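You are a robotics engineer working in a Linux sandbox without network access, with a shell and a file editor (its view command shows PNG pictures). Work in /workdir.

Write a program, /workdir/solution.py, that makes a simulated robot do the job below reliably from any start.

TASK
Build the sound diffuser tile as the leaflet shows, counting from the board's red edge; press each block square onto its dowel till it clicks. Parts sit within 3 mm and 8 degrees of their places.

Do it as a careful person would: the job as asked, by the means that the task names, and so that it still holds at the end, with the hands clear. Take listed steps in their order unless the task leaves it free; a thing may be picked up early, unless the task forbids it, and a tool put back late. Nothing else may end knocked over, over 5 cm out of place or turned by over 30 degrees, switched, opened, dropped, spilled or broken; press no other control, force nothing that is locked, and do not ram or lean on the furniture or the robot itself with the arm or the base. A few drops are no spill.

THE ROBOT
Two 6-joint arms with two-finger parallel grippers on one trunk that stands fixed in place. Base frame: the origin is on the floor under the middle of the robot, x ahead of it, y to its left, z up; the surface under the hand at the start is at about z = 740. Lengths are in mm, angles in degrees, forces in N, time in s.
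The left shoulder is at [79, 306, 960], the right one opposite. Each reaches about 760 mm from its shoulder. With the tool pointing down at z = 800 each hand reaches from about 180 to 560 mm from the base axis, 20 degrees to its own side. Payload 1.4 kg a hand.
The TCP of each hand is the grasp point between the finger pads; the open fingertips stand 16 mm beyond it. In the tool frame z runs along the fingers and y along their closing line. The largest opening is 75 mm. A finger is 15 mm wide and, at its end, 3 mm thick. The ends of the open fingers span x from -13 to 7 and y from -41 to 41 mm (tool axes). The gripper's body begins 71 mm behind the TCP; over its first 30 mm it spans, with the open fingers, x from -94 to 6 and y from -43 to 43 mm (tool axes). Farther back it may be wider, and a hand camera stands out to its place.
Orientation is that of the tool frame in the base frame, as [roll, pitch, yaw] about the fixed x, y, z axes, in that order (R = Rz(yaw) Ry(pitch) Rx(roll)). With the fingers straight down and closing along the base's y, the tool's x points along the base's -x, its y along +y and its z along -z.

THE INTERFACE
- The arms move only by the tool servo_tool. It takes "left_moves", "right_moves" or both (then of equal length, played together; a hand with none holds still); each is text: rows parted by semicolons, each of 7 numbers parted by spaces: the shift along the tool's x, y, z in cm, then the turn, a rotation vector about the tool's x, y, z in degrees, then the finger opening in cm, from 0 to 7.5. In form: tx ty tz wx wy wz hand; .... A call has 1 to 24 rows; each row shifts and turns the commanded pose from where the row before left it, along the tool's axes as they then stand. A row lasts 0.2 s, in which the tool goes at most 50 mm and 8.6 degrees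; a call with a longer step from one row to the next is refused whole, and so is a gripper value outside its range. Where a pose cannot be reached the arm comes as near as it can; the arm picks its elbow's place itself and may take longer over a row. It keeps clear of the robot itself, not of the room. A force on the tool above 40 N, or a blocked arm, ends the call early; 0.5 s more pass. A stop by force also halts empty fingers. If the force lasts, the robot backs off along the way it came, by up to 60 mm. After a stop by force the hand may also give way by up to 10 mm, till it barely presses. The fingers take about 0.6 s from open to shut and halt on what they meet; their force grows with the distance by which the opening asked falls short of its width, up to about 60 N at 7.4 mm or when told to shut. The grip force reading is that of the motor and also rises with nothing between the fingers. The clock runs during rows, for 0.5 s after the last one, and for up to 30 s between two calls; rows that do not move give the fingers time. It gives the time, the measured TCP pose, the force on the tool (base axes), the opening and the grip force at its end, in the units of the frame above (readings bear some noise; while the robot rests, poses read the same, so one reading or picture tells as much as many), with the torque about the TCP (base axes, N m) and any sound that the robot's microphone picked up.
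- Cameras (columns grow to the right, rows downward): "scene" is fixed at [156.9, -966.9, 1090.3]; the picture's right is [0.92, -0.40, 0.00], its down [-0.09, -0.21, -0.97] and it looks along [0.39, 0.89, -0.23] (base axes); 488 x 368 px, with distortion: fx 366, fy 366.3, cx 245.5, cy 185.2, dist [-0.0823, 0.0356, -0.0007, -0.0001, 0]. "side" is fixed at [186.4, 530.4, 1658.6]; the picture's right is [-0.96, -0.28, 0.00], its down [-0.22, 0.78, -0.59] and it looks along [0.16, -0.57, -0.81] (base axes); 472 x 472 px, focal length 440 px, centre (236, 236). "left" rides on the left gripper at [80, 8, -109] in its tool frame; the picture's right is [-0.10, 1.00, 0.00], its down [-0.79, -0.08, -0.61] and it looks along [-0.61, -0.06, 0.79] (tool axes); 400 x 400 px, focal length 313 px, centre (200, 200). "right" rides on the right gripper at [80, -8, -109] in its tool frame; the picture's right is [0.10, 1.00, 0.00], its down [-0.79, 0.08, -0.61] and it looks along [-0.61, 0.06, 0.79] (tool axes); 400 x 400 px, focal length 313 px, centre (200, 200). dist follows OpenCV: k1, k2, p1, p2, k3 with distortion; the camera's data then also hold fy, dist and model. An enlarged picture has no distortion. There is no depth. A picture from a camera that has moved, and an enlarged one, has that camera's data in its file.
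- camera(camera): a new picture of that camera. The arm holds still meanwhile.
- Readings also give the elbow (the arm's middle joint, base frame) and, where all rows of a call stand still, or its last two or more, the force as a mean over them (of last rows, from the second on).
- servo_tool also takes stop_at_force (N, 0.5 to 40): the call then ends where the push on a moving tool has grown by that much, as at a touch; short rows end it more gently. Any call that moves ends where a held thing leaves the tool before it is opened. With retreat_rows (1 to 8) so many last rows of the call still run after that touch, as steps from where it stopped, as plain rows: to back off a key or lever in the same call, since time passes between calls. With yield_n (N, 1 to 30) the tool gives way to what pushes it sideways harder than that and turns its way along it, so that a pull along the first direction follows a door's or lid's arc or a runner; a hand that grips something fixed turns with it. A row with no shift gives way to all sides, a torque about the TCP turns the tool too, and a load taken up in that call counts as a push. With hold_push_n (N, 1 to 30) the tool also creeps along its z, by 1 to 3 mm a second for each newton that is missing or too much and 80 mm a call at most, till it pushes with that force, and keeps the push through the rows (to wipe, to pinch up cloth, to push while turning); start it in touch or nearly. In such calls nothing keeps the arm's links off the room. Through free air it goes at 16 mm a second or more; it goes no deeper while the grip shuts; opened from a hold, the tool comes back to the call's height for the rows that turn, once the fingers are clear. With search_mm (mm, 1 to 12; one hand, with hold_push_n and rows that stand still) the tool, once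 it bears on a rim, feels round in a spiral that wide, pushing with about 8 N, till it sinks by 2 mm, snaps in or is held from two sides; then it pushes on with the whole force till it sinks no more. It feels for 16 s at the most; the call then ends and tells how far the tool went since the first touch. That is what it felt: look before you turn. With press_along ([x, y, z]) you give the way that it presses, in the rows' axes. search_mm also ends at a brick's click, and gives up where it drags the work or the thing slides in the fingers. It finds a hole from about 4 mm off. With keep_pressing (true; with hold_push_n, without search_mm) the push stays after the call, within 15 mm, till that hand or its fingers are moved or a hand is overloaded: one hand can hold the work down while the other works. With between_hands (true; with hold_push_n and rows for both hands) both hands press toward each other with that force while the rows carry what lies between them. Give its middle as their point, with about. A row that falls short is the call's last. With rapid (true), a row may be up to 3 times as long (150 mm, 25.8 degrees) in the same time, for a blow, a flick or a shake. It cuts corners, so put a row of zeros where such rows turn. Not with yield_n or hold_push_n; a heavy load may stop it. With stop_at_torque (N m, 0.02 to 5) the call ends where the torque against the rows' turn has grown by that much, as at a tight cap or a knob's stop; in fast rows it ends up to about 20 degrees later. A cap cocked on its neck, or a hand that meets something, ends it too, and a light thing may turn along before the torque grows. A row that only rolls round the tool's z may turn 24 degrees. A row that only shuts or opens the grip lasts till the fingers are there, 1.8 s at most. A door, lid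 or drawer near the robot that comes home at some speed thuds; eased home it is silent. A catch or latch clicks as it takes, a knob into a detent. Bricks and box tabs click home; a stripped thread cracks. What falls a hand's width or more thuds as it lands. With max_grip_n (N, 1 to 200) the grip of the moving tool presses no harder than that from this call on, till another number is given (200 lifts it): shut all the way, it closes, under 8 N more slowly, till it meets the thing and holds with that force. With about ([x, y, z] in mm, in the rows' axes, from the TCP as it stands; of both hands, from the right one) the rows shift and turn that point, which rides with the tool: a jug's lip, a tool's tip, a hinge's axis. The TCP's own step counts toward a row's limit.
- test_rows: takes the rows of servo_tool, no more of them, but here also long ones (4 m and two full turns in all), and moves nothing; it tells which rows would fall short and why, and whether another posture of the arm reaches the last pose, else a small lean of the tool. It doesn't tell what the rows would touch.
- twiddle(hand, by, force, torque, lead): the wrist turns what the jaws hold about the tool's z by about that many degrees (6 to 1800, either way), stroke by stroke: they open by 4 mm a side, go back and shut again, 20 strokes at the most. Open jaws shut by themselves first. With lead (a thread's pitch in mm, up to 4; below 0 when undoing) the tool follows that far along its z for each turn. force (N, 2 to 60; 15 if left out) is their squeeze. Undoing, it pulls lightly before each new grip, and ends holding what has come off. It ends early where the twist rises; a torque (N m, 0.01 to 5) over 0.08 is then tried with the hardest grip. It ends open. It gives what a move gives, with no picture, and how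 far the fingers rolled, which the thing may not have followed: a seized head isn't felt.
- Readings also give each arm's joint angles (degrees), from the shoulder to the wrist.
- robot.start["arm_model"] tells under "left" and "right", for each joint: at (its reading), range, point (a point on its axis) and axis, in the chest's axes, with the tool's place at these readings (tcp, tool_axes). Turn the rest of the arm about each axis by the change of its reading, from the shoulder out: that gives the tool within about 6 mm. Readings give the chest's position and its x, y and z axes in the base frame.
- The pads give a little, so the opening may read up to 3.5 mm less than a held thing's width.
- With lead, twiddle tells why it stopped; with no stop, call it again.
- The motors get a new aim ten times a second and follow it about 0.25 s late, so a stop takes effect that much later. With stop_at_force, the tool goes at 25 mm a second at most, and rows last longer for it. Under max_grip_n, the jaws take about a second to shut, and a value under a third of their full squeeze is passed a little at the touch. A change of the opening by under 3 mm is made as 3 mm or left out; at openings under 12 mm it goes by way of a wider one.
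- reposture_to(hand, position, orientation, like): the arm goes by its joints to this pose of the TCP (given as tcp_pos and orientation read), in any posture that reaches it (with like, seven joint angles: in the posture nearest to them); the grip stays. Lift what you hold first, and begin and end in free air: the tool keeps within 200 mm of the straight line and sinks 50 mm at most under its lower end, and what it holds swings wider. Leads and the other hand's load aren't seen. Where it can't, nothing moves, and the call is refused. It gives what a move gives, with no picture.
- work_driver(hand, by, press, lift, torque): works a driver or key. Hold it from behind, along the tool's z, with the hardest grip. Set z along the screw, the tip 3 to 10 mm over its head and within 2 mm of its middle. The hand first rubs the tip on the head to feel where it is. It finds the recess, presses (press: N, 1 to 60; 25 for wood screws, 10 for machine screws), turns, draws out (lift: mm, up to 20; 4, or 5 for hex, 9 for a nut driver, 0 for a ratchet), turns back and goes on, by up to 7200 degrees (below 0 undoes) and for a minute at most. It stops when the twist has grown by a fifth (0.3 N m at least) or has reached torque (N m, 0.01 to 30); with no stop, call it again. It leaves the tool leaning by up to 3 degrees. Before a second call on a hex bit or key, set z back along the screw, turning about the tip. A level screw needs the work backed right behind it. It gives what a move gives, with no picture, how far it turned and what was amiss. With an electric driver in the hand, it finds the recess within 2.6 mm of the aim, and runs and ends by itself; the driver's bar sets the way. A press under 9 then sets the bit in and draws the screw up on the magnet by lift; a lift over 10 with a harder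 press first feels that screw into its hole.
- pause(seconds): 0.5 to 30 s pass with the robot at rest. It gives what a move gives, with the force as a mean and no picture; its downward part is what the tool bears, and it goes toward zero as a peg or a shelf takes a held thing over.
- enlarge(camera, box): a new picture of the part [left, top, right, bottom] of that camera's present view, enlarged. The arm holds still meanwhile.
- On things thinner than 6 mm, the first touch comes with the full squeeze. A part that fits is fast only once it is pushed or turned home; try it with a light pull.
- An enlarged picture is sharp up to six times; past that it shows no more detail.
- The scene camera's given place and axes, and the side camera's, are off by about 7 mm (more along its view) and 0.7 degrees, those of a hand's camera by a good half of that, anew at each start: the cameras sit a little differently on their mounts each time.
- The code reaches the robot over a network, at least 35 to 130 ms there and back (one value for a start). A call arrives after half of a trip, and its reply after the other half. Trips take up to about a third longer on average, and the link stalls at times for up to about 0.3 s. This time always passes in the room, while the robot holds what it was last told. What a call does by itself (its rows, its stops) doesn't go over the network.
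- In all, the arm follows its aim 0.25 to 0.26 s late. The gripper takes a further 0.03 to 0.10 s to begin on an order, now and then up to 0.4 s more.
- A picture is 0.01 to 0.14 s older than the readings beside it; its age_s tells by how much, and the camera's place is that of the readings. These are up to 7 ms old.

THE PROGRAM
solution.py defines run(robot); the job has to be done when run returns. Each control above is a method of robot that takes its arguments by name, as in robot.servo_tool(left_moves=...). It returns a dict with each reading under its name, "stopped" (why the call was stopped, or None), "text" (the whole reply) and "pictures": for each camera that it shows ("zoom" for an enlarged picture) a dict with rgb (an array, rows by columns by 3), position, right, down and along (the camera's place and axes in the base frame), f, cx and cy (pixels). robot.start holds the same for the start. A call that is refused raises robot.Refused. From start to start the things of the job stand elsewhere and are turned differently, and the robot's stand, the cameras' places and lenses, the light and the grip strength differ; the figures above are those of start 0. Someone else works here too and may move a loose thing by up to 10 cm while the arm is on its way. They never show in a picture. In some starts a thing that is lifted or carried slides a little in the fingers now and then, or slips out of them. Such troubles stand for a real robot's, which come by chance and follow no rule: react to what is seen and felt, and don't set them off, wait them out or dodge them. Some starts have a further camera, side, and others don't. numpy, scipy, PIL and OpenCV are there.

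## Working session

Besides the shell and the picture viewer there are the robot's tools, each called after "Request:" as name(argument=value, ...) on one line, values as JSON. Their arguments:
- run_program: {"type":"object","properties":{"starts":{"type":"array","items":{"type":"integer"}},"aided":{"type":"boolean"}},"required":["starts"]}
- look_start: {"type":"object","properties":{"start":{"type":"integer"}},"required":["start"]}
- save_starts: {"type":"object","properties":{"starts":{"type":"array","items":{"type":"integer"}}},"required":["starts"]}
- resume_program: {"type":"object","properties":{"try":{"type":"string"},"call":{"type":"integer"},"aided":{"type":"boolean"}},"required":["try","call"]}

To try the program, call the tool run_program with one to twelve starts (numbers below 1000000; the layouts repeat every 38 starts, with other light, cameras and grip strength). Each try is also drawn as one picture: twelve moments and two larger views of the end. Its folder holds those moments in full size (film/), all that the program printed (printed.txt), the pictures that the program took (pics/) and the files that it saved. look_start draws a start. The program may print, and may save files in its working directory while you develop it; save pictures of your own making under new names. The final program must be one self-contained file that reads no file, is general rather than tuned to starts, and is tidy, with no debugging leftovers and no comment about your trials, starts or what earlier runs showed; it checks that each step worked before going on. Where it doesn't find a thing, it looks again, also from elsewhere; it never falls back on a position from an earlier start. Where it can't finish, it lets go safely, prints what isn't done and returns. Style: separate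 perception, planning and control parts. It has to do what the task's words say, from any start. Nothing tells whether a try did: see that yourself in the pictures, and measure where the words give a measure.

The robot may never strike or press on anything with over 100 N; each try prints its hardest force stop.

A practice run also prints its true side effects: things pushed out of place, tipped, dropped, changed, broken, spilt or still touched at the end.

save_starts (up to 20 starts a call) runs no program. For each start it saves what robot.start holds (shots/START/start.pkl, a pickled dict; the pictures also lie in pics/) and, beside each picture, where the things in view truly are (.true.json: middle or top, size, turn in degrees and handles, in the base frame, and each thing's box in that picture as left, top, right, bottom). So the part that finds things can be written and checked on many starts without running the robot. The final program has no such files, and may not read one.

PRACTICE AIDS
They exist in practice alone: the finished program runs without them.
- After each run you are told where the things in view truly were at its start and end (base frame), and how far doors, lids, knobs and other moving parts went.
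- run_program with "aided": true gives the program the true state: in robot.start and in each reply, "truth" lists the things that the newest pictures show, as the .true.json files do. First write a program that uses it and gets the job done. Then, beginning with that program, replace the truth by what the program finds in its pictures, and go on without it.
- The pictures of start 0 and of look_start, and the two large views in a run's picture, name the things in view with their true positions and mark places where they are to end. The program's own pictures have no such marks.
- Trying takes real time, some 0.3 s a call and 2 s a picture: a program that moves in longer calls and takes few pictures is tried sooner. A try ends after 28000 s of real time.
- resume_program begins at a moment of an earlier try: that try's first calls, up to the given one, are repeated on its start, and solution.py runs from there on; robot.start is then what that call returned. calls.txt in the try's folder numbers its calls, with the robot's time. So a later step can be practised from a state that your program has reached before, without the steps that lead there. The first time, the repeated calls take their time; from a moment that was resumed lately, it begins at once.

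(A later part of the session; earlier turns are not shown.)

Request:
run_program(starts=[0,1,2,4,9,11,23,25], aided=true)

```text
start 0: the program ran to its end; ended at 1003 s after 519 calls; force stops 0; side effects: none; picture: runs/011_start0/film.png
truly, at the start (base frame, mm): dowel board middle [497.0, -151.0, 756.0], turned -87.0 degrees; purple block middle [517.0, 137.0, 780.0], turned 21.0 degrees; beige block middle [607.0, 126.0, 755.0], turned -48.0 degrees; grey block middle [385.0, -440.0, 792.0], turned 100.0 degrees; orange block middle [763.0, -428.0, 767.0], turned -39.0 degrees; beige block middle [367.0, -326.0, 755.0], turned -92.0 degrees; grey block middle [355.0, 53.0, 792.0], turned 56.0 degrees; orange block middle [348.0, -54.0, 767.0], turned 100.0 degrees; purple block middle [453.0, -378.0, 780.0], turned -151.0 degrees; orange block middle [432.0, 34.0, 767.0], turned -122.0 degrees; purple block middle [586.0, 30.0, 780.0], turned 105.0 degrees; beige block middle [353.0, -192.0, 755.0], turned 79.0 degrees; grey block middle [575.0, -377.0, 792.0], turned -7.0 degrees; orange block middle [495.0, -297.0, 767.0], turned -114.0 degrees; beige block middle [432.0, -296.0, 755.0], turned 102.0 degrees; grey block middle [520.0, 44.0, 792.0], turned 172.0 degrees
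truly, at the end (base frame, mm): dowel board middle [497.0, -151.0, 756.0], turned -87.0 degrees; purple block middle [520.0, -209.0, 800.0], turned 93.0 degrees; beige block middle [438.0, -174.0, 775.0], turned 3.0 degrees; grey block middle [558.0, -167.0, 813.0], turned 94.0 degrees; orange block middle [436.0, -134.0, 788.0], turned -177.0 degrees; beige block middle [556.0, -127.0, 775.0], turned 93.0 degrees; grey block middle [362.0, 16.0, 759.0], turned 123.0 degrees; orange block middle [560.0, -207.0, 788.0], turned 93.0 degrees; purple block middle [554.0, -87.0, 800.0], turned -177.0 degrees; orange block middle [474.0, -92.0, 788.0], turned 94.0 degrees; purple block middle [478.0, -172.0, 800.0], turned -176.0 degrees; beige block middle [514.0, -90.0, 775.0], turned -177.0 degrees; grey block middle [622.0, -434.0, 759.0], turned 178.0 degrees; orange block middle [518.0, -169.0, 789.0], turned -176.0 degrees; beige block middle [480.0, -212.0, 775.0], turned -176.0 degrees; grey block middle [379.0, 22.0, 797.0], turned 42.0 degrees
 free way for the right arm.
Trying again: no free way for the right arm.
Trying again: no free way for the right arm.
Trying again: no free way for the right arm.
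Trying again: no free way for the right arm.
Trying again: no free way for the right arm.
Trying again: no free way for the right arm.
Trying again: no free way for the right arm.
Trying again: no free way for the right arm.
Trying again: no free way for the right arm.
Trying again: no free way for the right arm.
Trying again: no free way for the right arm.
Trying again: no free way for the right arm.
Trying again: no free way for the right arm.
Trying again: no free way for the right arm.
Trying again: no free way for the right arm.
Trying again: no free way for the right arm.
Trying again: no free way for the right arm.
Trying again: no free way for the right arm.
Trying again: no free way for the right arm.
Trying again: no free way for the right arm.
Trying again: no free way for the right arm.
Trying again: no free way for the right arm.
Trying again: no free way for the right arm.
Trying again: no free way for the right arm.
Trying again: no free way for the right arm.
Trying again: no free way for the right arm.
Trying again: no free way for the right arm.
Trying again: no free way for the right arm.
Trying again: no free way for the right arm.
Trying again: no free way for the right arm.
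Trying again: no free way for the right arm.
Trying again: no free way for the right arm.
Trying again: no free way for the right arm.
Trying again: no free way for the right arm.
Trying again: no free way for the right arm.
Trying again: no free way for the right arm.
Trying again: no free way for the right arm.
Trying again: no free way for the right arm.
Trying again: no free way for the right arm.
Trying again: no free way for the right arm.
Trying again: no free way for the right arm.
Trying again: no free way for the right arm.
Trying again: no free way for the right arm.
Trying again: no free way for the right arm.
Trying again: no free way for the right arm.
Trying again: no free way for the right arm.
Trying again: no free way for the right arm.
Trying again: no free way for the right arm.
Trying again: no free way for the right arm.
Trying again: no free way for the right arm.
Trying again: no free way for the right arm.
Trying again: no free way for the right arm.
Trying again: no free way for the right arm.
Trying again: no free way for the right arm.
Not finished: too many steps went wrong.

start 1: the program ran to its end; ended at 1329 s after 1078 calls; force stops 0; side effects: none; picture: runs/011_start1/film.png
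truly, at the start (base frame, mm): dowel board middle [372.0, -85.0, 756.0], turned -89.0 degrees; purple block middle [390.0, 205.0, 780.0], turned 153.0 degrees; beige block middle [223.0, -190.0, 755.0], turned 51.0 degrees; grey block middle [304.0, -280.0, 792.0], turned -87.0 degrees; orange block middle [603.0, -356.0, 767.0], turned -127.0 degrees; beige block middle [422.0, -248.0, 755.0], turned -129.0 degrees; grey block middle [369.0, 125.0, 792.0], turned 155.0 degrees; orange block middle [303.0, 61.0, 767.0], turned -20.0 degrees; purple block middle [415.0, -323.0, 780.0], turned 20.0 degrees; orange block middle [219.0, -14.0, 767.0], turned -50.0 degrees; purple block middle [432.0, 69.0, 780.0], turned -13.0 degrees; beige block middle [212.0, -308.0, 755.0], turned 85.0 degrees; grey block middle [442.0, -414.0, 792.0], turned 116.0 degrees; orange block middle [351.0, -360.0, 767.0], turned 164.0 degrees; beige block middle [490.0, 184.0, 755.0], turned 49.0 degrees; grey block middle [225.0, 161.0, 792.0], turned -30.0 degrees
truly, at the end (base frame, mm): dowel board middle [423.0, -320.0, 792.0], turned 121.0 degrees; purple block middle [390.0, 205.0, 780.0], turned 153.0 degrees; beige block middle [409.0, -259.0, 812.0], turned -149.0 degrees; grey block middle [491.0, 178.0, 792.0], turned -90.0 degrees; orange block middle [485.0, -307.0, 825.0], turned -149.0 degrees; beige block middle [437.0, -382.0, 811.0], turned 121.0 degrees; grey block middle [369.0, 125.0, 792.0], turned 155.0 degrees; orange block middle [340.0, -300.0, 823.0], turned 121.0 degrees; purple block middle [399.0, -237.0, 759.0], turned 3.0 degrees; orange block middle [240.0, -312.0, 767.0], turned -169.0 degrees; purple block middle [432.0, 69.0, 780.0], turned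 -13.0 degrees; beige block middle [464.0, -273.0, 813.0], turned 31.0 degrees; grey block middle [499.0, -390.0, 759.0], turned 113.0 degrees; orange block middle [471.0, -362.0, 824.0], turned 121.0 degrees; beige block middle [382.0, -369.0, 810.0], turned -59.0 degrees; grey block middle [225.0, 161.0, 792.0], turned -30.0 degrees
 free way for the right arm.
Trying again: no free way for the right arm.
Trying again: no free way for the right arm.
Trying again: no free way for the right arm.
Trying again: no free way for the right arm.
Trying again: no free way for the right arm.
Trying again: no free way for the right arm.
Trying again: no free way for the right arm.
Trying again: no free way for the right arm.
Trying again: no free way for the right arm.
Trying again: no free way for the right arm.
Trying again: no free way for the right arm.
Trying again: no free way for the right arm.
Trying again: no free way for the right arm.
Trying again: no free way for the right arm.
Trying again: no free way for the right arm.
Trying again: no free way for the right arm.
Trying again: no free way for the right arm.
Trying again: no free way for the right arm.
Trying again: no free way for the right arm.
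Trying again: no free way for the right arm.
Trying again: no free way for the right arm.
Trying again: no free way for the right arm.
Trying again: no free way for the right arm.
Trying again: no free way for the right arm.
Trying again: no free way for the right arm.
Trying again: no free way for the right arm.
Trying again: no free way for the right arm.
Trying again: no free way for the right arm.
Trying again: no free way for the right arm.
Trying again: no free way for the right arm.
Trying again: no free way for the right arm.
Trying again: no free way for the right arm.
Trying again: no free way for the right arm.
Trying again: no free way for the right arm.
Trying again: no free way for the right arm.
Trying again: no free way for the right arm.
Trying again: no free way for the right arm.
Trying again: no free way for the right arm.
Trying again: no free way for the right arm.
Trying again: no free way for the right arm.
Trying again: no free way for the right arm.
Trying again: no free way for the right arm.
Trying again: no free way for the right arm.
Trying again: no free way for the right arm.
Trying again: no free way for the right arm.
Trying again: no free way for the right arm.
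Trying again: no free way for the right arm.
Trying again: no free way for the right arm.
Trying again: no free way for the right arm.
Trying again: no free way for the right arm.
Trying again: no free way for the right arm.
Trying again: no free way for the right arm.
Trying again: no free way for the right arm.
Trying again: no free way for the right arm.
Not finished: too many steps went wrong.

start 2: the program ran to its end; ended at 1141 s after 844 calls; force stops 0; side effects: df orange on the floor; df orange on the floor; picture: runs/011_start2/film.png
truly, at the start (base frame, mm): dowel board middle [415.0, -40.0, 756.0], turned -90.0 degrees; purple block middle [317.0, 214.0, 780.0], turned -138.0 degrees; beige block middle [337.0, 116.0, 755.0], turned 113.0 degrees; grey block middle [349.0, -205.0, 792.0], turned 112.0 degrees; orange block middle [265.0, -235.0, 767.0], turned 134.0 degrees; beige block middle [325.0, -322.0, 755.0], turned 134.0 degrees; grey block middle [384.0, 232.0, 792.0], turned -92.0 degrees; orange block middle [446.0, 123.0, 767.0], turned -41.0 degrees; purple block middle [244.0, -341.0, 780.0], turned 28.0 degrees; orange block middle [476.0, 235.0, 767.0], turned -4.0 degrees; purple block middle [244.0, -47.0, 780.0], turned 39.0 degrees; beige block middle [483.0, -216.0, 755.0], turned -31.0 degrees; grey block middle [393.0, -270.0, 792.0], turned 109.0 degrees; orange block middle [269.0, 64.0, 767.0], turned -45.0 degrees; beige block middle [265.0, 287.0, 755.0], turned -134.0 degrees; grey block middle [548.0, 212.0, 792.0], turned 139.0 degrees
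truly, at the end (base frame, mm): dowel board middle [399.0, -115.0, 756.0], turned -92.0 degrees; purple block middle [317.0, 214.0, 780.0], turned -138.0 degrees; beige block middle [460.0, -96.0, 775.0], turned 179.0 degrees; grey block middle [335.0, -266.0, 792.0], turned 130.0 degrees; orange block middle [255.0, 91.0, 767.0], turned 169.0 degrees; beige block middle [378.0, -174.0, 775.0], turned 88.0 degrees; grey block middle [384.0, 232.0, 792.0], turned -92.0 degrees; orange block middle [-207.0, 337.0, 19.0], turned 49.0 degrees; purple block middle [244.0, -341.0, 780.0], turned 28.0 degrees; orange block middle [-413.0, 258.0, 19.0], turned 76.0 degrees; purple block middle [244.0, -47.0, 780.0], turned 39.0 degrees; beige block middle [421.0, -55.0, 775.0], turned 89.0 degrees; grey block middle [430.0, -323.0, 759.0], turned -47.0 degrees; orange block middle [458.0, -176.0, 788.0], turned -91.0 degrees; beige block middle [339.0, -133.0, 775.0], turned 179.0 degrees; grey block middle [548.0, 212.0, 792.0], turned 139.0 degrees
g again: no free way for the left arm.
Trying again: no free way for the left arm.
Trying again: no free way for the left arm.
Trying again: no free way for the left arm.
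Trying again: no free way for the left arm.
Trying again: no free way for the left arm.
Trying again: no free way for the left arm.
Trying again: no free way for the left arm.
Trying again: no free way for the left arm.
Trying again: no free way for the left arm.
Trying again: no free way for the left arm.
Trying again: no free way for the left arm.
Trying again: no free way for the left arm.
Trying again: no free way for the left arm.
Trying again: no free way for the left arm.
Trying again: no free way for the left arm.
Trying again: no free way for the left arm.
Trying again: no free way for the left arm.
Trying again: no free way for the left arm.
Trying again: no free way for the left arm.
Trying again: no free way for the left arm.
Trying again: no free way for the left arm.
Trying again: no free way for the left arm.
Trying again: no free way for the left arm.
Trying again: no free way for the left arm.
Trying again: no free way for the left arm.
Trying again: no free way for the left arm.
Trying again: no free way for the left arm.
Trying again: no free way for the left arm.
Trying again: no free way for the left arm.
Trying again: no free way for the left arm.
Trying again: no free way for the left arm.
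Trying again: no free way for the left arm.
Trying again: no free way for the left arm.
Trying again: no free way for the left arm.
Trying again: no free way for the left arm.
Trying again: no free way for the left arm.
Trying again: no free way for the left arm.
Trying again: no free way for the left arm.
Trying again: no free way for the left arm.
Trying again: no free way for the left arm.
Trying again: no free way for the left arm.
Trying again: no free way for the left arm.
Trying again: no free way for the left arm.
Trying again: no free way for the left arm.
Trying again: no free way for the left arm.
Trying again: no free way for the left arm.
Trying again: no free way for the left arm.
Trying again: no free way for the left arm.
Trying again: no free way for the left arm.
Trying again: no free way for the left arm.
Trying again: no free way for the left arm.
Trying again: no free way for the left arm.
Trying again: no free way for the left arm.
Trying again: no free way for the left arm.
Trying again: no free way for the left arm.
Not finished: too many steps went wrong.

start 4: the program ran to its end; ended at 1494 s after 810 calls; force stops 1, the hardest at 40 N; side effects: none; picture: runs/011_start4/film.png
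truly, at the start (base frame, mm): dowel board middle [465.0, -140.0, 756.0], turned -90.0 degrees; purple block middle [509.0, 92.0, 780.0], turned -91.0 degrees; beige block middle [416.0, 5.0, 755.0], turned -71.0 degrees; grey block middle [472.0, -329.0, 792.0], turned 44.0 degrees; orange block middle [328.0, -469.0, 767.0], turned 138.0 degrees; beige block middle [616.0, -431.0, 755.0], turned 91.0 degrees; grey block middle [520.0, 29.0, 792.0], turned -111.0 degrees; orange block middle [462.0, 162.0, 767.0], turned -119.0 degrees; purple block middle [324.0, -245.0, 780.0], turned -176.0 degrees; orange block middle [316.0, -127.0, 767.0], turned 126.0 degrees; purple block middle [417.0, 92.0, 780.0], turned 120.0 degrees; beige block middle [362.0, -342.0, 755.0], turned 164.0 degrees; grey block middle [431.0, -407.0, 792.0], turned -160.0 degrees; orange block middle [547.0, -361.0, 767.0], turned 26.0 degrees; beige block middle [650.0, 154.0, 755.0], turned 66.0 degrees; grey block middle [322.0, 33.0, 792.0], turned -29.0 degrees
truly, at the end (base frame, mm): dowel board middle [465.0, -141.0, 756.0], turned -89.0 degrees; purple block middle [446.0, -161.0, 800.0], turned 180.0 degrees; beige block middle [485.0, -81.0, 775.0], turned 1.0 degrees; grey block middle [525.0, -311.0, 759.0], turned 131.0 degrees; orange block middle [526.0, -200.0, 788.0], turned -90.0 degrees; beige block middle [446.0, -201.0, 775.0], turned -179.0 degrees; grey block middle [405.0, -81.0, 813.0], turned -180.0 degrees; orange block middle [445.0, -81.0, 788.0], turned -90.0 degrees; purple block middle [525.0, -80.0, 800.0], turned 0.0 degrees; orange block middle [405.0, -121.0, 788.0], turned 91.0 degrees; purple block middle [486.0, -201.0, 800.0], turned -180.0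 degrees; beige block middle [525.0, -120.0, 775.0], turned -179.0 degrees; grey block middle [324.0, -458.0, 759.0], turned -178.0 degrees; orange block middle [486.0, -161.0, 788.0], turned -180.0 degrees; beige block middle [406.0, -161.0, 775.0], turned -179.0 degrees; grey block middle [526.0, -160.0, 813.0], turned 0.0 degrees
Trying again: the block didn't go onto its dowel.
Trying again: a orange block isn't where it was.
Trying again: the block didn't click.
Trying again: the block didn't go onto its dowel.
Trying again: the block didn't go onto its dowel.
Trying again: the block didn't go onto its dowel.
Trying again: the block didn't go onto its dowel.
Trying again: the block didn't go onto its dowel.
Trying again: the block didn't go onto its dowel.
Trying again: the block didn't go onto its dowel.
Trying again: the block didn't go onto its dowel.
Trying again: the block didn't go onto its dowel.
Trying again: the block didn't go onto its dowel.
Trying again: the block didn't go onto its dowel.
Trying again: the block didn't go onto its dowel.
Trying again: the block didn't go onto its dowel.
Trying again: the right arm was stopped in row 4 (right hand): the force on the tool passed its limit at 40 N (the readings are from after the stop); the commanded pose is now the measured one.
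Trying again: the block didn't go onto its dowel.
Trying again: the block didn't go onto its dowel.
Trying again: the held grey block and its place aren't seen clearly.
Trying again: the grey block isn't seen clearly.
Not finished: no grey block can be brought to the board.

start 9: the program ran to its end; ended at 1040 s after 551 calls; force stops 0; side effects: none; picture: runs/011_start9/film.png
truly, at the start (base frame, mm): dowel board middle [510.0, -122.0, 756.0], turned -88.0 degrees; purple block middle [525.0, 128.0, 780.0], turned -110.0 degrees; beige block middle [352.0, 48.0, 755.0], turned 105.0 degrees; grey block middle [509.0, -403.0, 792.0], turned -162.0 degrees; orange block middle [393.0, -407.0, 767.0], turned -125.0 degrees; beige block middle [501.0, -324.0, 755.0], turned -161.0 degrees; grey block middle [410.0, 106.0, 792.0], turned 2.0 degrees; orange block middle [428.0, 166.0, 767.0], turned -13.0 degrees; purple block middle [433.0, -283.0, 780.0], turned -52.0 degrees; orange block middle [364.0, -80.0, 767.0], turned 155.0 degrees; purple block middle [578.0, 58.0, 780.0], turned 87.0 degrees; beige block middle [363.0, -252.0, 755.0], turned 63.0 degrees; grey block middle [581.0, -415.0, 792.0], turned 26.0 degrees; orange block middle [576.0, -338.0, 767.0], turned -44.0 degrees; beige block middle [501.0, 48.0, 755.0], turned 121.0 degrees; grey block middle [622.0, 138.0, 792.0], turned -150.0 degrees
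truly, at the end (base frame, mm): dowel board middle [466.0, -274.0, 756.0], turned -105.0 degrees; purple block middle [441.0, -289.0, 800.0], turned -105.0 degrees; beige block middle [431.0, -327.0, 775.0], turned 165.0 degrees; grey block middle [458.0, -549.0, 759.0], turned 145.0 degrees; orange block middle [480.0, -299.0, 788.0], turned -105.0 degrees; beige block middle [403.0, -279.0, 775.0], turned -105.0 degrees; grey block middle [410.0, 106.0, 792.0], turned 2.0 degrees; orange block middle [462.0, -211.0, 788.0], turned 75.0 degrees; purple block middle [539.0, -232.0, 800.0], turned -14.0 degrees; orange block middle [509.0, -348.0, 788.0], turned 165.0 degrees; purple block middle [470.0, -338.0, 800.0], turned 75.0 degrees; beige block middle [529.0, -270.0, 775.0], turned 75.0 degrees; grey block middle [581.0, -415.0, 792.0], turned 26.0 degrees; orange block middle [413.0, -240.0, 788.0], turned 166.0 degrees; beige block middle [500.0, -221.0, 775.0], turned 165.0 degrees; grey block middle [622.0, 138.0, 792.0], turned -150.0 degrees
Trying again: the block didn't go onto its dowel.
Trying again: the block didn't go onto its dowel.
Trying again: a grey block isn't where it was.
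Trying again: the block didn't go onto its dowel.
Trying again: the block didn't go onto its dowel.
Trying again: the block didn't go onto its dowel.
Trying again: the block didn't go onto its dowel.
Trying again: the block didn't go onto its dowel.
Trying again: a purple block isn't where it was.
Trying again: a purple block isn't where it was.
Trying again: the block didn't go onto its dowel.
Trying again: the block didn't click.
Trying again: a grey block isn't where it was.
Trying again: the held purple block and its place aren't seen clearly.
Not finished: no purple block can be brought to the board.

start 11: the program ran to its end; ended at 1672 s after 1043 calls; force stops 0; side effects: df purple is still touched; picture: runs/011_start11/film.png
truly, at the start (base frame, mm): dowel board middle [458.0, -140.0, 756.0], turned 78.0 degrees; purple block middle [520.0, 47.0, 780.0], turned -126.0 degrees; beige block middle [285.0, -137.0, 755.0], turned 178.0 degrees; grey block middle [632.0, -410.0, 792.0], turned 149.0 degrees; orange block middle [318.0, -365.0, 767.0], turned -76.0 degrees; beige block middle [392.0, -402.0, 755.0], turned 5.0 degrees; grey block middle [372.0, 53.0, 792.0], turned 99.0 degrees; orange block middle [366.0, 141.0, 767.0], turned 112.0 degrees; purple block middle [449.0, -311.0, 780.0], turned -48.0 degrees; orange block middle [306.0, 29.0, 767.0], turned -115.0 degrees; purple block middle [434.0, 47.0, 780.0], turned -91.0 degrees; beige block middle [369.0, -297.0, 755.0], turned -91.0 degrees; grey block middle [466.0, -393.0, 792.0], turned -127.0 degrees; orange block middle [314.0, -466.0, 767.0], turned 7.0 degrees; beige block middle [701.0, 145.0, 755.0], turned -121.0 degrees; grey block middle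 [434.0, 106.0, 792.0], turned 76.0 degrees
truly, at the end (base frame, mm): dowel board middle [431.0, -170.0, 756.0], turned 88.0 degrees; purple block middle [364.0, -327.0, 780.0], turned -159.0 degrees; beige block middle [409.0, -229.0, 775.0], turned 88.0 degrees; grey block middle [632.0, -410.0, 792.0], turned 149.0 degrees; orange block middle [490.0, -192.0, 788.0], turned 88.0 degrees; beige block middle [370.0, -187.0, 775.0], turned 88.0 degrees; grey block middle [315.0, 24.0, 792.0], turned 1.0 degrees; orange block middle [411.0, -149.0, 788.0], turned -91.0 degrees; purple block middle [451.0, -150.0, 800.0], turned -2.0 degrees; orange block middle [449.0, -230.0, 788.0], turned 178.0 degrees; purple block middle [340.0, -321.0, 921.0], turned 82.0 degrees; beige block middle [453.0, -110.0, 775.0], turned -2.0 degrees; grey block middle [466.0, -393.0, 792.0], turned -127.0 degrees; orange block middle [373.0, -107.0, 788.0], turned 88.0 degrees; beige block middle [701.0, 145.0, 755.0], turned -121.0 degrees; grey block middle [434.0, 107.0, 792.0], turned 76.0 degrees
ple block and its place aren't seen clearly.
Trying again: the held purple block and its place aren't seen clearly.
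Trying again: the held purple block and its place aren't seen clearly.
Trying again: the held purple block and its place aren't seen clearly.
Trying again: the held purple block and its place aren't seen clearly.
Trying again: the held purple block and its place aren't seen clearly.
Trying again: the held purple block and its place aren't seen clearly.
Trying again: the held purple block and its place aren't seen clearly.
Trying again: the held purple block and its place aren't seen clearly.
Trying again: the held purple block and its place aren't seen clearly.
Trying again: the held purple block and its place aren't seen clearly.
Trying again: the held purple block and its place aren't seen clearly.
Trying again: the held purple block and its place aren't seen clearly.
Trying again: the held purple block and its place aren't seen clearly.
Trying again: the held purple block and its place aren't seen clearly.
Trying again: the held purple block and its place aren't seen clearly.
Trying again: the held purple block and its place aren't seen clearly.
Trying again: the held purple block and its place aren't seen clearly.
Trying again: the held purple block and its place aren't seen clearly.
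Trying again: the held purple block and its place aren't seen clearly.
Trying again: the held purple block and its place aren't seen clearly.
Trying again: the held purple block and its place aren't seen clearly.
Trying again: the held purple block and its place aren't seen clearly.
Trying again: the held purple block and its place aren't seen clearly.
Trying again: the held purple block and its place aren't seen clearly.
Trying again: the held purple block and its place aren't seen clearly.
Trying again: the held purple block and its place aren't seen clearly.
Trying again: the held purple block and its place aren't seen clearly.
Trying again: the held purple block and its place aren't seen clearly.
Trying again: the held purple block and its place aren't seen clearly.
Trying again: the held purple block and its place aren't seen clearly.
Trying again: the held purple block and its place aren't seen clearly.
Trying again: the held purple block and its place aren't seen clearly.
Trying again: the held purple block and its place aren't seen clearly.
Trying again: the held purple block and its place aren't seen clearly.
Not finished: too many steps went wrong.

start 23: the program ran to its end; ended at 2666 s after 1607 calls; force stops 1, the hardest at 40 N; side effects: none; picture: runs/011_start23/film.png
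truly, at the start (base frame, mm): dowel board middle [524.0, -5.0, 756.0], turned -86.0 degrees; purple block middle [365.0, 255.0, 780.0], turned 94.0 degrees; beige block middle [425.0, 228.0, 755.0], turned -98.0 degrees; grey block middle [368.0, -319.0, 792.0], turned -159.0 degrees; orange block middle [762.0, -205.0, 767.0], turned -13.0 degrees; beige block middle [449.0, 145.0, 755.0], turned -92.0 degrees; grey block middle [583.0, 260.0, 792.0], turned -26.0 degrees; orange block middle [441.0, 297.0, 767.0], turned 74.0 degrees; purple block middle [366.0, -91.0, 780.0], turned -104.0 degrees; orange block middle [380.0, 83.0, 767.0], turned 173.0 degrees; purple block middle [719.0, 307.0, 780.0], turned 148.0 degrees; beige block middle [446.0, -200.0, 755.0], turned 51.0 degrees; grey block middle [543.0, -219.0, 792.0], turned 110.0 degrees; orange block middle [643.0, -223.0, 767.0], turned -19.0 degrees; beige block middle [553.0, 176.0, 755.0], turned 37.0 degrees; grey block middle [376.0, 156.0, 792.0], turned -3.0 degrees
truly, at the end (base frame, mm): dowel board middle [525.0, -7.0, 756.0], turned -87.0 degrees; purple block middle [365.0, 255.0, 780.0], turned 94.0 degrees; beige block middle [421.0, 210.0, 755.0], turned 3.0 degrees; grey block middle [368.0, -319.0, 792.0], turned -159.0 degrees; orange block middle [762.0, -205.0, 767.0], turned -13.0 degrees; beige block middle [466.0, -31.0, 775.0], turned -87.0 degrees; grey block middle [594.0, 257.0, 792.0], turned -30.0 degrees; orange block middle [422.0, 293.0, 767.0], turned 94.0 degrees; purple block middle [366.0, -91.0, 780.0], turned -104.0 degrees; orange block middle [380.0, 83.0, 767.0], turned 173.0 degrees; purple block middle [719.0, 307.0, 780.0], turned 148.0 degrees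; beige block middle [508.0, -68.0, 775.0], turned 4.0 degrees; grey block middle [543.0, -219.0, 792.0], turned 110.0 degrees; orange block middle [643.0, -223.0, 767.0], turned -19.0 degrees; beige block middle [583.0, 16.0, 775.0], turned 3.0 degrees; grey block middle [376.0, 156.0, 792.0], turned -3.0 degrees
e beige block.
Trying again: a beige block isn't where it was.
Trying again: a purple block isn't where it was.
Trying again: a grey block isn't where it was.
Trying again: the beige block isn't seen clearly.
Trying again: the beige block isn't seen clearly.
Trying again: the beige block isn't seen clearly.
Trying again: the beige block isn't seen clearly.
Trying again: the beige block isn't seen clearly.
Trying again: the beige block isn't seen clearly.
Trying again: the beige block isn't seen clearly.
Trying again: the beige block isn't seen clearly.
Trying again: the beige block isn't seen clearly.
Trying again: the beige block isn't seen clearly.
Trying again: the beige block isn't seen clearly.
Trying again: the beige block isn't seen clearly.
Trying again: the beige block isn't seen clearly.
Trying again: the beige block isn't seen clearly.
Trying again: the beige block isn't seen clearly.
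Trying again: the beige block isn't seen clearly.
Trying again: the beige block isn't seen clearly.
Trying again: the beige block isn't seen clearly.
Trying again: the beige block isn't seen clearly.
Trying again: the beige block isn't seen clearly.
Trying again: the beige block isn't seen clearly.
Trying again: the beige block isn't seen clearly.
Trying again: the beige block isn't seen clearly.
Trying again: the beige block isn't seen clearly.
Trying again: the beige block isn't seen clearly.
Trying again: the beige block isn't seen clearly.
Trying again: the beige block isn't seen clearly.
Trying again: the beige block isn't seen clearly.
Trying again: the beige block isn't seen clearly.
Trying again: the beige block isn't seen clearly.
Trying again: the beige block isn't seen clearly.
Trying again: the beige block isn't seen clearly.
Trying again: the beige block isn't seen clearly.
Trying again: the beige block isn't seen clearly.
Trying again: the beige block isn't seen clearly.
Trying again: the beige block isn't seen clearly.
Trying again: the beige block isn't seen clearly.
Trying again: the beige block isn't seen clearly.
Trying again: the beige block isn't seen clearly.
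Trying again: the beige block isn't seen clearly.
Trying again: the beige block isn't seen clearly.
Trying again: the beige block isn't seen clearly.
Trying again: the beige block isn't seen clearly.
Trying again: the beige block isn't seen clearly.
Trying again: the beige block isn't seen clearly.
Trying again: the beige block isn't seen clearly.
Not finished: too many steps went wrong.

start 25: the program ran to its end; ended at 452 s after 232 calls; force stops 0; side effects: none; picture: runs/011_start25/film.png
truly, at the start (base frame, mm): dowel board middle [521.0, 52.0, 756.0], turned -91.0 degrees; purple block middle [631.0, 340.0, 780.0], turned 93.0 degrees; beige block middle [395.0, 241.0, 755.0], turned -75.0 degrees; grey block middle [580.0, -212.0, 792.0], turned -104.0 degrees; orange block middle [528.0, -128.0, 767.0], turned 131.0 degrees; beige block middle [362.0, 144.0, 755.0], turned -155.0 degrees; grey block middle [442.0, 322.0, 792.0], turned 156.0 degrees; orange block middle [353.0, 324.0, 767.0], turned 123.0 degrees; purple block middle [427.0, -137.0, 780.0], turned 97.0 degrees; orange block middle [517.0, 331.0, 767.0], turned 105.0 degrees; purple block middle [602.0, 213.0, 780.0], turned -8.0 degrees; beige block middle [352.0, -3.0, 755.0], turned -25.0 degrees; grey block middle [599.0, -129.0, 792.0], turned -6.0 degrees; orange block middle [480.0, -207.0, 767.0], turned -38.0 degrees; beige block middle [461.0, 226.0, 755.0], turned -3.0 degrees; grey block middle [537.0, 242.0, 792.0], turned -7.0 degrees
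truly, at the end (base frame, mm): dowel board middle [346.0, 90.0, 778.0], turned -66.0 degrees; purple block middle [631.0, 340.0, 780.0], turned 93.0 degrees; beige block middle [395.0, 128.0, 802.0], turned 24.0 degrees; grey block middle [580.0, -212.0, 792.0], turned -104.0 degrees; orange block middle [528.0, -128.0, 767.0], turned 131.0 degrees; beige block middle [362.0, 145.0, 755.0], turned -153.0 degrees; grey block middle [489.0, 255.0, 779.0], turned 58.0 degrees; orange block middle [353.0, 324.0, 767.0], turned 123.0 degrees; purple block middle [427.0, -137.0, 780.0], turned 97.0 degrees; orange block middle [517.0, 331.0, 767.0], turned 106.0 degrees; purple block middle [602.0, 213.0, 780.0], turned -8.0 degrees; beige block middle [353.0, 24.0, 782.0], turned -66.0 degrees; grey block middle [599.0, -129.0, 792.0], turned -6.0 degrees; orange block middle [480.0, -207.0, 767.0], turned -38.0 degrees; beige block middle [460.0, 213.0, 755.0], turned -2.0 degrees; grey block middle [539.0, 242.0, 793.0], turned -4.0 degrees
g again: no free way for the left arm.
Trying again: no free way for the left arm.
Trying again: no free way for the left arm.
Trying again: no free way for the left arm.
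Trying again: no free way for the left arm.
Trying again: no free way for the left arm.
Trying again: no free way for the left arm.
Trying again: no free way for the left arm.
Trying again: no free way for the left arm.
Trying again: no free way for the left arm.
Trying again: no free way for the left arm.
Trying again: no free way for the left arm.
Trying again: no free way for the left arm.
Trying again: no free way for the left arm.
Trying again: no free way for the left arm.
Trying again: no free way for the left arm.
Trying again: no free way for the left arm.
Trying again: no free way for the left arm.
Trying again: no free way for the left arm.
Trying again: no free way for the left arm.
Trying again: no free way for the left arm.
Trying again: no free way for the left arm.
Trying again: no free way for the left arm.
Trying again: no free way for the left arm.
Trying again: no free way for the left arm.
Trying again: no free way for the left arm.
Trying again: no free way for the left arm.
Trying again: no free way for the left arm.
Trying again: no free way for the left arm.
Trying again: no free way for the left arm.
Trying again: no free way for the left arm.
Trying again: no free way for the left arm.
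Trying again: no free way for the left arm.
Trying again: no free way for the left arm.
Trying again: no free way for the left arm.
Trying again: no free way for the left arm.
Trying again: no free way for the left arm.
Trying again: no free way for the left arm.
Trying again: no free way for the left arm.
Trying again: no free way for the left arm.
Trying again: no free way for the left arm.
Trying again: no free way for the left arm.
Trying again: no free way for the left arm.
Trying again: no free way for the left arm.
Trying again: no free way for the left arm.
Trying again: no free way for the left arm.
Trying again: no free way for the left arm.
Trying again: no free way for the left arm.
Trying again: no free way for the left arm.
Trying again: no free way for the left arm.
Trying again: no free way for the left arm.
Trying again: no free way for the left arm.
Trying again: no free way for the left arm.
Trying again: no free way for the left arm.
Trying again: no free way for the left arm.
Trying again: no free way for the left arm.
Not finished: too many steps went wrong.
```

```bash
cd /workdir; for s in 25 0 1 9; do echo == $s; grep -v -E '^(guess|board)' runs/011_start$s/log.txt | grep -m1 -B9 -A3 -E "SETBACK.*(dowel|click)" | cut -c1-170; done; echo; grep -h -A1 ' lead ' runs/011_start{0,4}/log.txt | grep -v '^--' | paste - - | sed 's/  */ /g' | head -24 | cut -c1-200
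```

```text
== 25
!! 79 145.0 None ['head pan, tilt: [19.6, 51.9]']
!! 80 146.8 None ['head pan, tilt: [19.6, 51.9]']
   settle 4 [ 1.   0.8 -1.7]
!! 81 149.0 None ['head pan, tilt: [19.6, 51.9]']
   lowered [ 3.3 -3.   9.5]
!! 82 152.2 None ['head pan, tilt: [19.6, 51.9]']
   wiggled [ 3.6 -3.  10.2]
!! 83 155.6 None ['head pan, tilt: [19.6, 51.9]']
   wiggled [ 2.7 -2.8  9.5]
SETBACK 155.6 83 the block didn't go onto its dowel
!! 84 157.0 None ['head pan, tilt: [19.6, 51.9]']
!! 85 158.3 None ['head pan, tilt: [19.6, 51.9]']
   see 25 call 86 ok beige held [483.5  23.9 843.1] 8226 0.99 43 1.00 ([489.0, 21.0, 844.0], 1)
== 0
   lead [ 0.2  7.6  3.8 -1.   2.2 -0.3] gave [0.07, 0.64, 0.62, -0.66, 0.33, -0.09]
   pressed 26.0 True [1.0, 0.5, 24.3] [-3.4  0.5 -6.6] [-0.6 -0.7 -0.1]
TRANSFER 237.9 127 orange block [343.9 -52.4] right [99.7 15. ] (0, 3) [92.7 15. ]
   settle 0 [-0.8  0.8  1.4]
   see 32 call 135 ok orange held [ 545.2 -231.2  844.9] 12384 0.91 53 0.79 ([550.0, -233.0, 845.0], 0)
   settle 2 [-0.2  0.6 -0.7]
   lowered [-3.3  0.9 10.3]
   wiggled [-3.   1.1 10.6]
   wiggled [-2.8  1.  11.1]
SETBACK 266.5 142 the block didn't go onto its dowel
   see 33 call 145 ok orange held [ 545.4 -232.6  837.9] 12375 0.92 52 0.87 ([550.0, -235.0, 838.0], 1)
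   settle 3 [-0.7  0.  -1.2]
   lowered [0.8 0.2 0.3]
== 1
   see 38 call 193 ok orange held [ 376.2 -131.8  870.4] 11142 0.98 45 1.00 ([381.0, -129.0, 872.0], 0)
   settle 3 [-1.  -0.4 -1.6]
   lowered [-0.1  1.   3.3]
   lead [-0.2  7.7  4.4 -2.1 -0.7  0.2] gave [0.33, 0.43, 0.7, -0.43, -1.41, -0.57]
   pressed 26.0 False [-2.2, 0.7, 26.8] [-2.7 -2.  -2.2] [ 1.7 -0.3  0.1]
   lead [-0.5  8.7  4.5 -2.   0.5  0.7] gave [0.31, 0.6, 0.3, -0.36, -0.69, -0.55]
   pressed 31.0 False [-3.4, 1.4, 30.7] [-4.6 -2.6 -7.2] [ 2.5 -0.2  0.3]
   lead [-0.8  9.5  5.  -1.9  1.   1.3] gave [0.06, 0.17, -0.08, 0.1, -0.13, -0.08]
   pressed 36.0 False [-5.0, 0.2, 35.7] [-5.  -2.7 -8. ] [ 2.7 -0.1  0.3]
SETBACK 364.3 203 the block didn't click
   see 39 call 206 ok orange held [ 371.7 -102.2  845.1] 11142 0.99 45 1.00 ([375.0, -98.0, 846.0], 1)
   settle 3 [-1.  -0.7 -1.1]
   lowered [ 0.6 -0.1  3.1]
== 9
   lead [-0.3  8.6  4.4  1.  -9.3  0.6] gave [-0.03, 0.78, 0.14, 0.31, -0.58, 0.41]
   pressed 26.0 True [-1.2, 0.2, 25.8] [-4.9  0.1 -5.3] [-1.   0.5  0.6]
TRANSFER 167.2 94 beige block [ 500.2 -327. ] right [18.1  8. ] (3, 2) [91.9  8. ]
   settle 1 [ 0.4  1.1 -0.5]
   see 28 call 103 ok beige held [ 444.7 -164.7  848.5] 8514 0.99 43 1.00 ([444.0, -163.0, 849.0], 1)
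   settle 0 [-0.5  0.7  1.5]
   lowered [ 1.7  1.4 10.5]
   wiggled [ 1.6  1.7 10.6]
   wiggled [ 1.3  2.2 10.3]
SETBACK 194.9 108 the block didn't go onto its dowel
   see 29 call 111 ok beige held [ 445.3 -159.9  847.8] 8469 0.99 43 1.00 ([445.0, -159.0, 849.0], 1)
   settle 5 [ 5.2 -0.2 10.2]
   lowered [ 6.  -0.5 25.4]

 lead [ 0.2 8.9 6.4 -0.3 -0.3 0. ] gave [0.26, 0.0, 2.15, -1.66, -0.06, -0.12]	 pressed 26.0 True [6.0, 1.6, 24.4] [-2.5 -0.1 -9.4] [-0.5 0.3 0.1]
 lead [ 0. 8.7 5.6 -1.6 2.1 -0.1] gave [0.01, 0.08, 1.84, -1.91, 0.11, -0.2]	 pressed 26.0 True [-0.4, 0.3, 23.3] [-1.6 0.2 -8.7] [-0.2 0. 0. ]
 lead [ 0.2 7.7 4.9 -0.9 -0.5 -0.1] gave [0.15, 0.54, 0.74, -0.69, 0.01, 0.01]	 pressed 26.0 True [0.5, -1.2, 23.6] [-2.6 -0. -6.3] [-0.7 -0.1 0. ]
 lead [ 0.2 7.6 3.8 -1. 2.2 -0.3] gave [0.07, 0.64, 0.62, -0.66, 0.33, -0.09]	 pressed 26.0 True [1.0, 0.5, 24.3] [-3.4 0.5 -6.6] [-0.6 -0.7 -0.1]
 lead [ 0.2 9.5 4.7 0.3 -1.1 -0.4] gave [0.28, 0.59, 1.04, -1.04, -0.21, -0.1]	 pressed 26.0 True [6.0, 0.4, 24.8] [-2.4 1.2 -9.1] [-0.4 -0. -0.3]
 lead [ 0.3 8.6 4.9 -1.4 -0.5 0.1] gave [0.24, 0.28, 1.02, -1.12, -0.27, -0.05]	 pressed 26.0 False [-2.0, -0.7, 24.3] [-0.6 -0.9 -6. ] [ 0.3 -0. 0.1]
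 lead [ 0. 10. 4.8 -0.6 -0.4 0.1] gave [-0.07, 0.48, 0.1, 0.06, -0.04, -0.06]	 pressed 31.0 True [-1.0, 0.0, 29.9] [ -2.6 -2.1 -10.1] [0.5 0.6 0.2]
 lead [ 0.1 8.8 4.8 8.1 1.7 -0.1] gave [0.26, 1.01, 0.29, 0.16, 0.32, 0.34]	 pressed 26.0 True [1.1, 0.8, 22.8] [-5.1 0.1 -8.8] [-0. 0.9 -0.8]
 lead [ 0.3 7.3 4.9 -0.8 -2.6 -0.4] gave [0.09, 0.31, 1.19, -1.03, -0.14, 0.06]	 pressed 26.0 True [1.6, 1.1, 24.0] [-3.3 -3. -7. ] [ 0.7 -0.4 -0.4]
 lead [ 0.3 10. 5.7 7.6 0.9 -0.2] gave [0.21, 0.77, 0.67, -0.24, 0.04, -0.04]	 pressed 26.0 True [1.1, 0.9, 25.1] [-4.3 -1.4 -9.4] [-0.1 1.1 -0.3]
 lead [ 0.2 8.7 4.6 -1. -0.7 0. ] gave [-0.02, 1.07, -0.31, -0.11, -0.18, -0.01]	 pressed 26.0 True [-1.0, -0.3, 23.8] [ 0.8 -1.9 -6.4] [0.3 0.2 0. ]
 lead [ 0.4 8.4 5.3 -0. -9.9 -0.3] gave [0.12, 0.89, 0.3, -0.16, -0.7, 0.09]	 pressed 26.0 True [-0.6, 0.2, 26.0] [-1. -2.3 -2.3] [-0.4 0.2 0.2]
 lead [ 0.3 9.6 5.9 7. 0.9 -0.3] gave [0.23, 0.61, 0.97, -0.37, 0.12, -0.07]	 pressed 26.0 True [0.6, -0.8, 23.9] [-4.1 -0.3 -8.2] [-0.1 0.9 -0.2]
 lead [ 0.3 9.1 5.1 6.1 0.3 -0.2] gave [0.25, 0.96, 0.14, 0.18, 0.03, -0.23]	 pressed 26.0 False [-0.5, -1.8, 24.4] [ -9.4 -0.4 -10.5] [-0.3 2.4 -0.2]
 lead [ 0.1 9.8 6.1 7.2 0.5 -0. ] gave [-0.06, 0.61, 0.49, -1.17, -0.11, 0.07]	 pressed 31.0 False [2.5, 0.6, 26.5] [ -8.3 -0.9 -16.8] [-0.2 2.3 -0.2]
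 lead [ 0.1 10.9 6.7 9.6 0.9 -0.1] gave [-0.18, -0.73, -0.59, -1.69, -0.56, 0.25]	 pressed 36.0 False [-2.0, -0.3, 3.5] [ 3.9 0.5 -6.8] [-0.6 -0.8 0. ]
 lead [-0.1 9.5 4.4 1. -0.2 0.2] gave [-0.04, 0.77, 0.44, -0.21, 0.15, 0.1]	 pressed 26.0 True [-1.4, -0.8, 24.6] [-4.2 -1.3 -7.9] [-0.7 0.4 0.3]
 lead [-0.1 9.2 4.1 1.7 -0.4 -0.1] gave [-0.06, 0.91, 0.08, 0.03, 0.49, -0.08]	 pressed 26.0 True [0.8, 0.8, 24.5] [-5.4 -0.3 -8.4] [-1.1 0.1 0.1]
 lead [-0.1 7.5 4.3 0.4 -3.9 0.2] gave [-0.07, 0.56, 0.7, -0.55, -0.39, -0.02]	 pressed 26.0 True [-1.0, 1.1, 24.2] [-5. -2.1 -5.7] [-0.8 0.7 0.5]
 lead [-0.1 7.3 3.9 2.4 -6.5 0.4] gave [-0.14, 0.6, 0.62, -0.15, -0.45, 0.28]	 pressed 26.0 True [-2.1, 1.3, 25.8] [-6. -2.3 -5.5] [-0.8 0.5 0.5]
 lead [ 0.1 9.4 3.7 0.8 -0.7 0.2] gave [0.16, 1.03, -0.08, 0.03, -0.13, -0.08]	 pressed 26.0 True [0.0, 0.3, 25.6] [-4.4 0.1 -7.9] [-0.7 0.2 0.3]
 lead [ 0. 9.1 3.5 -1.1 -0.5 0.2] gave [0.39, 0.7, 0.18, -0.31, -1.12, -0.81]	 pressed 26.0 False [-2.9, 0.3, 25.4] [-2.1 -1. -4.2] [ 1.3 -0.4 0.6]
 lead [-0.3 10. 4.2 -1.1 0.5 1. ] gave [0.06, 0.61, 0.43, -0.05, -0.11, -0.11]	 pressed 31.0 False [-5.6, -1.9, 29.6] [ -6.1 -2.1 -10.3] [1.7 0.5 0.6]
 lead [-0.4 10.9 4.6 -1.4 0.4 1.1] gave [0.07, -0.97, -0.9, 0.62, -0.34, -0.69]	 pressed 36.0 False [1.6, 0.5, 2.2] [-0.7 -0.3 0.3] [ 1.6 -0.8 1.3]
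```

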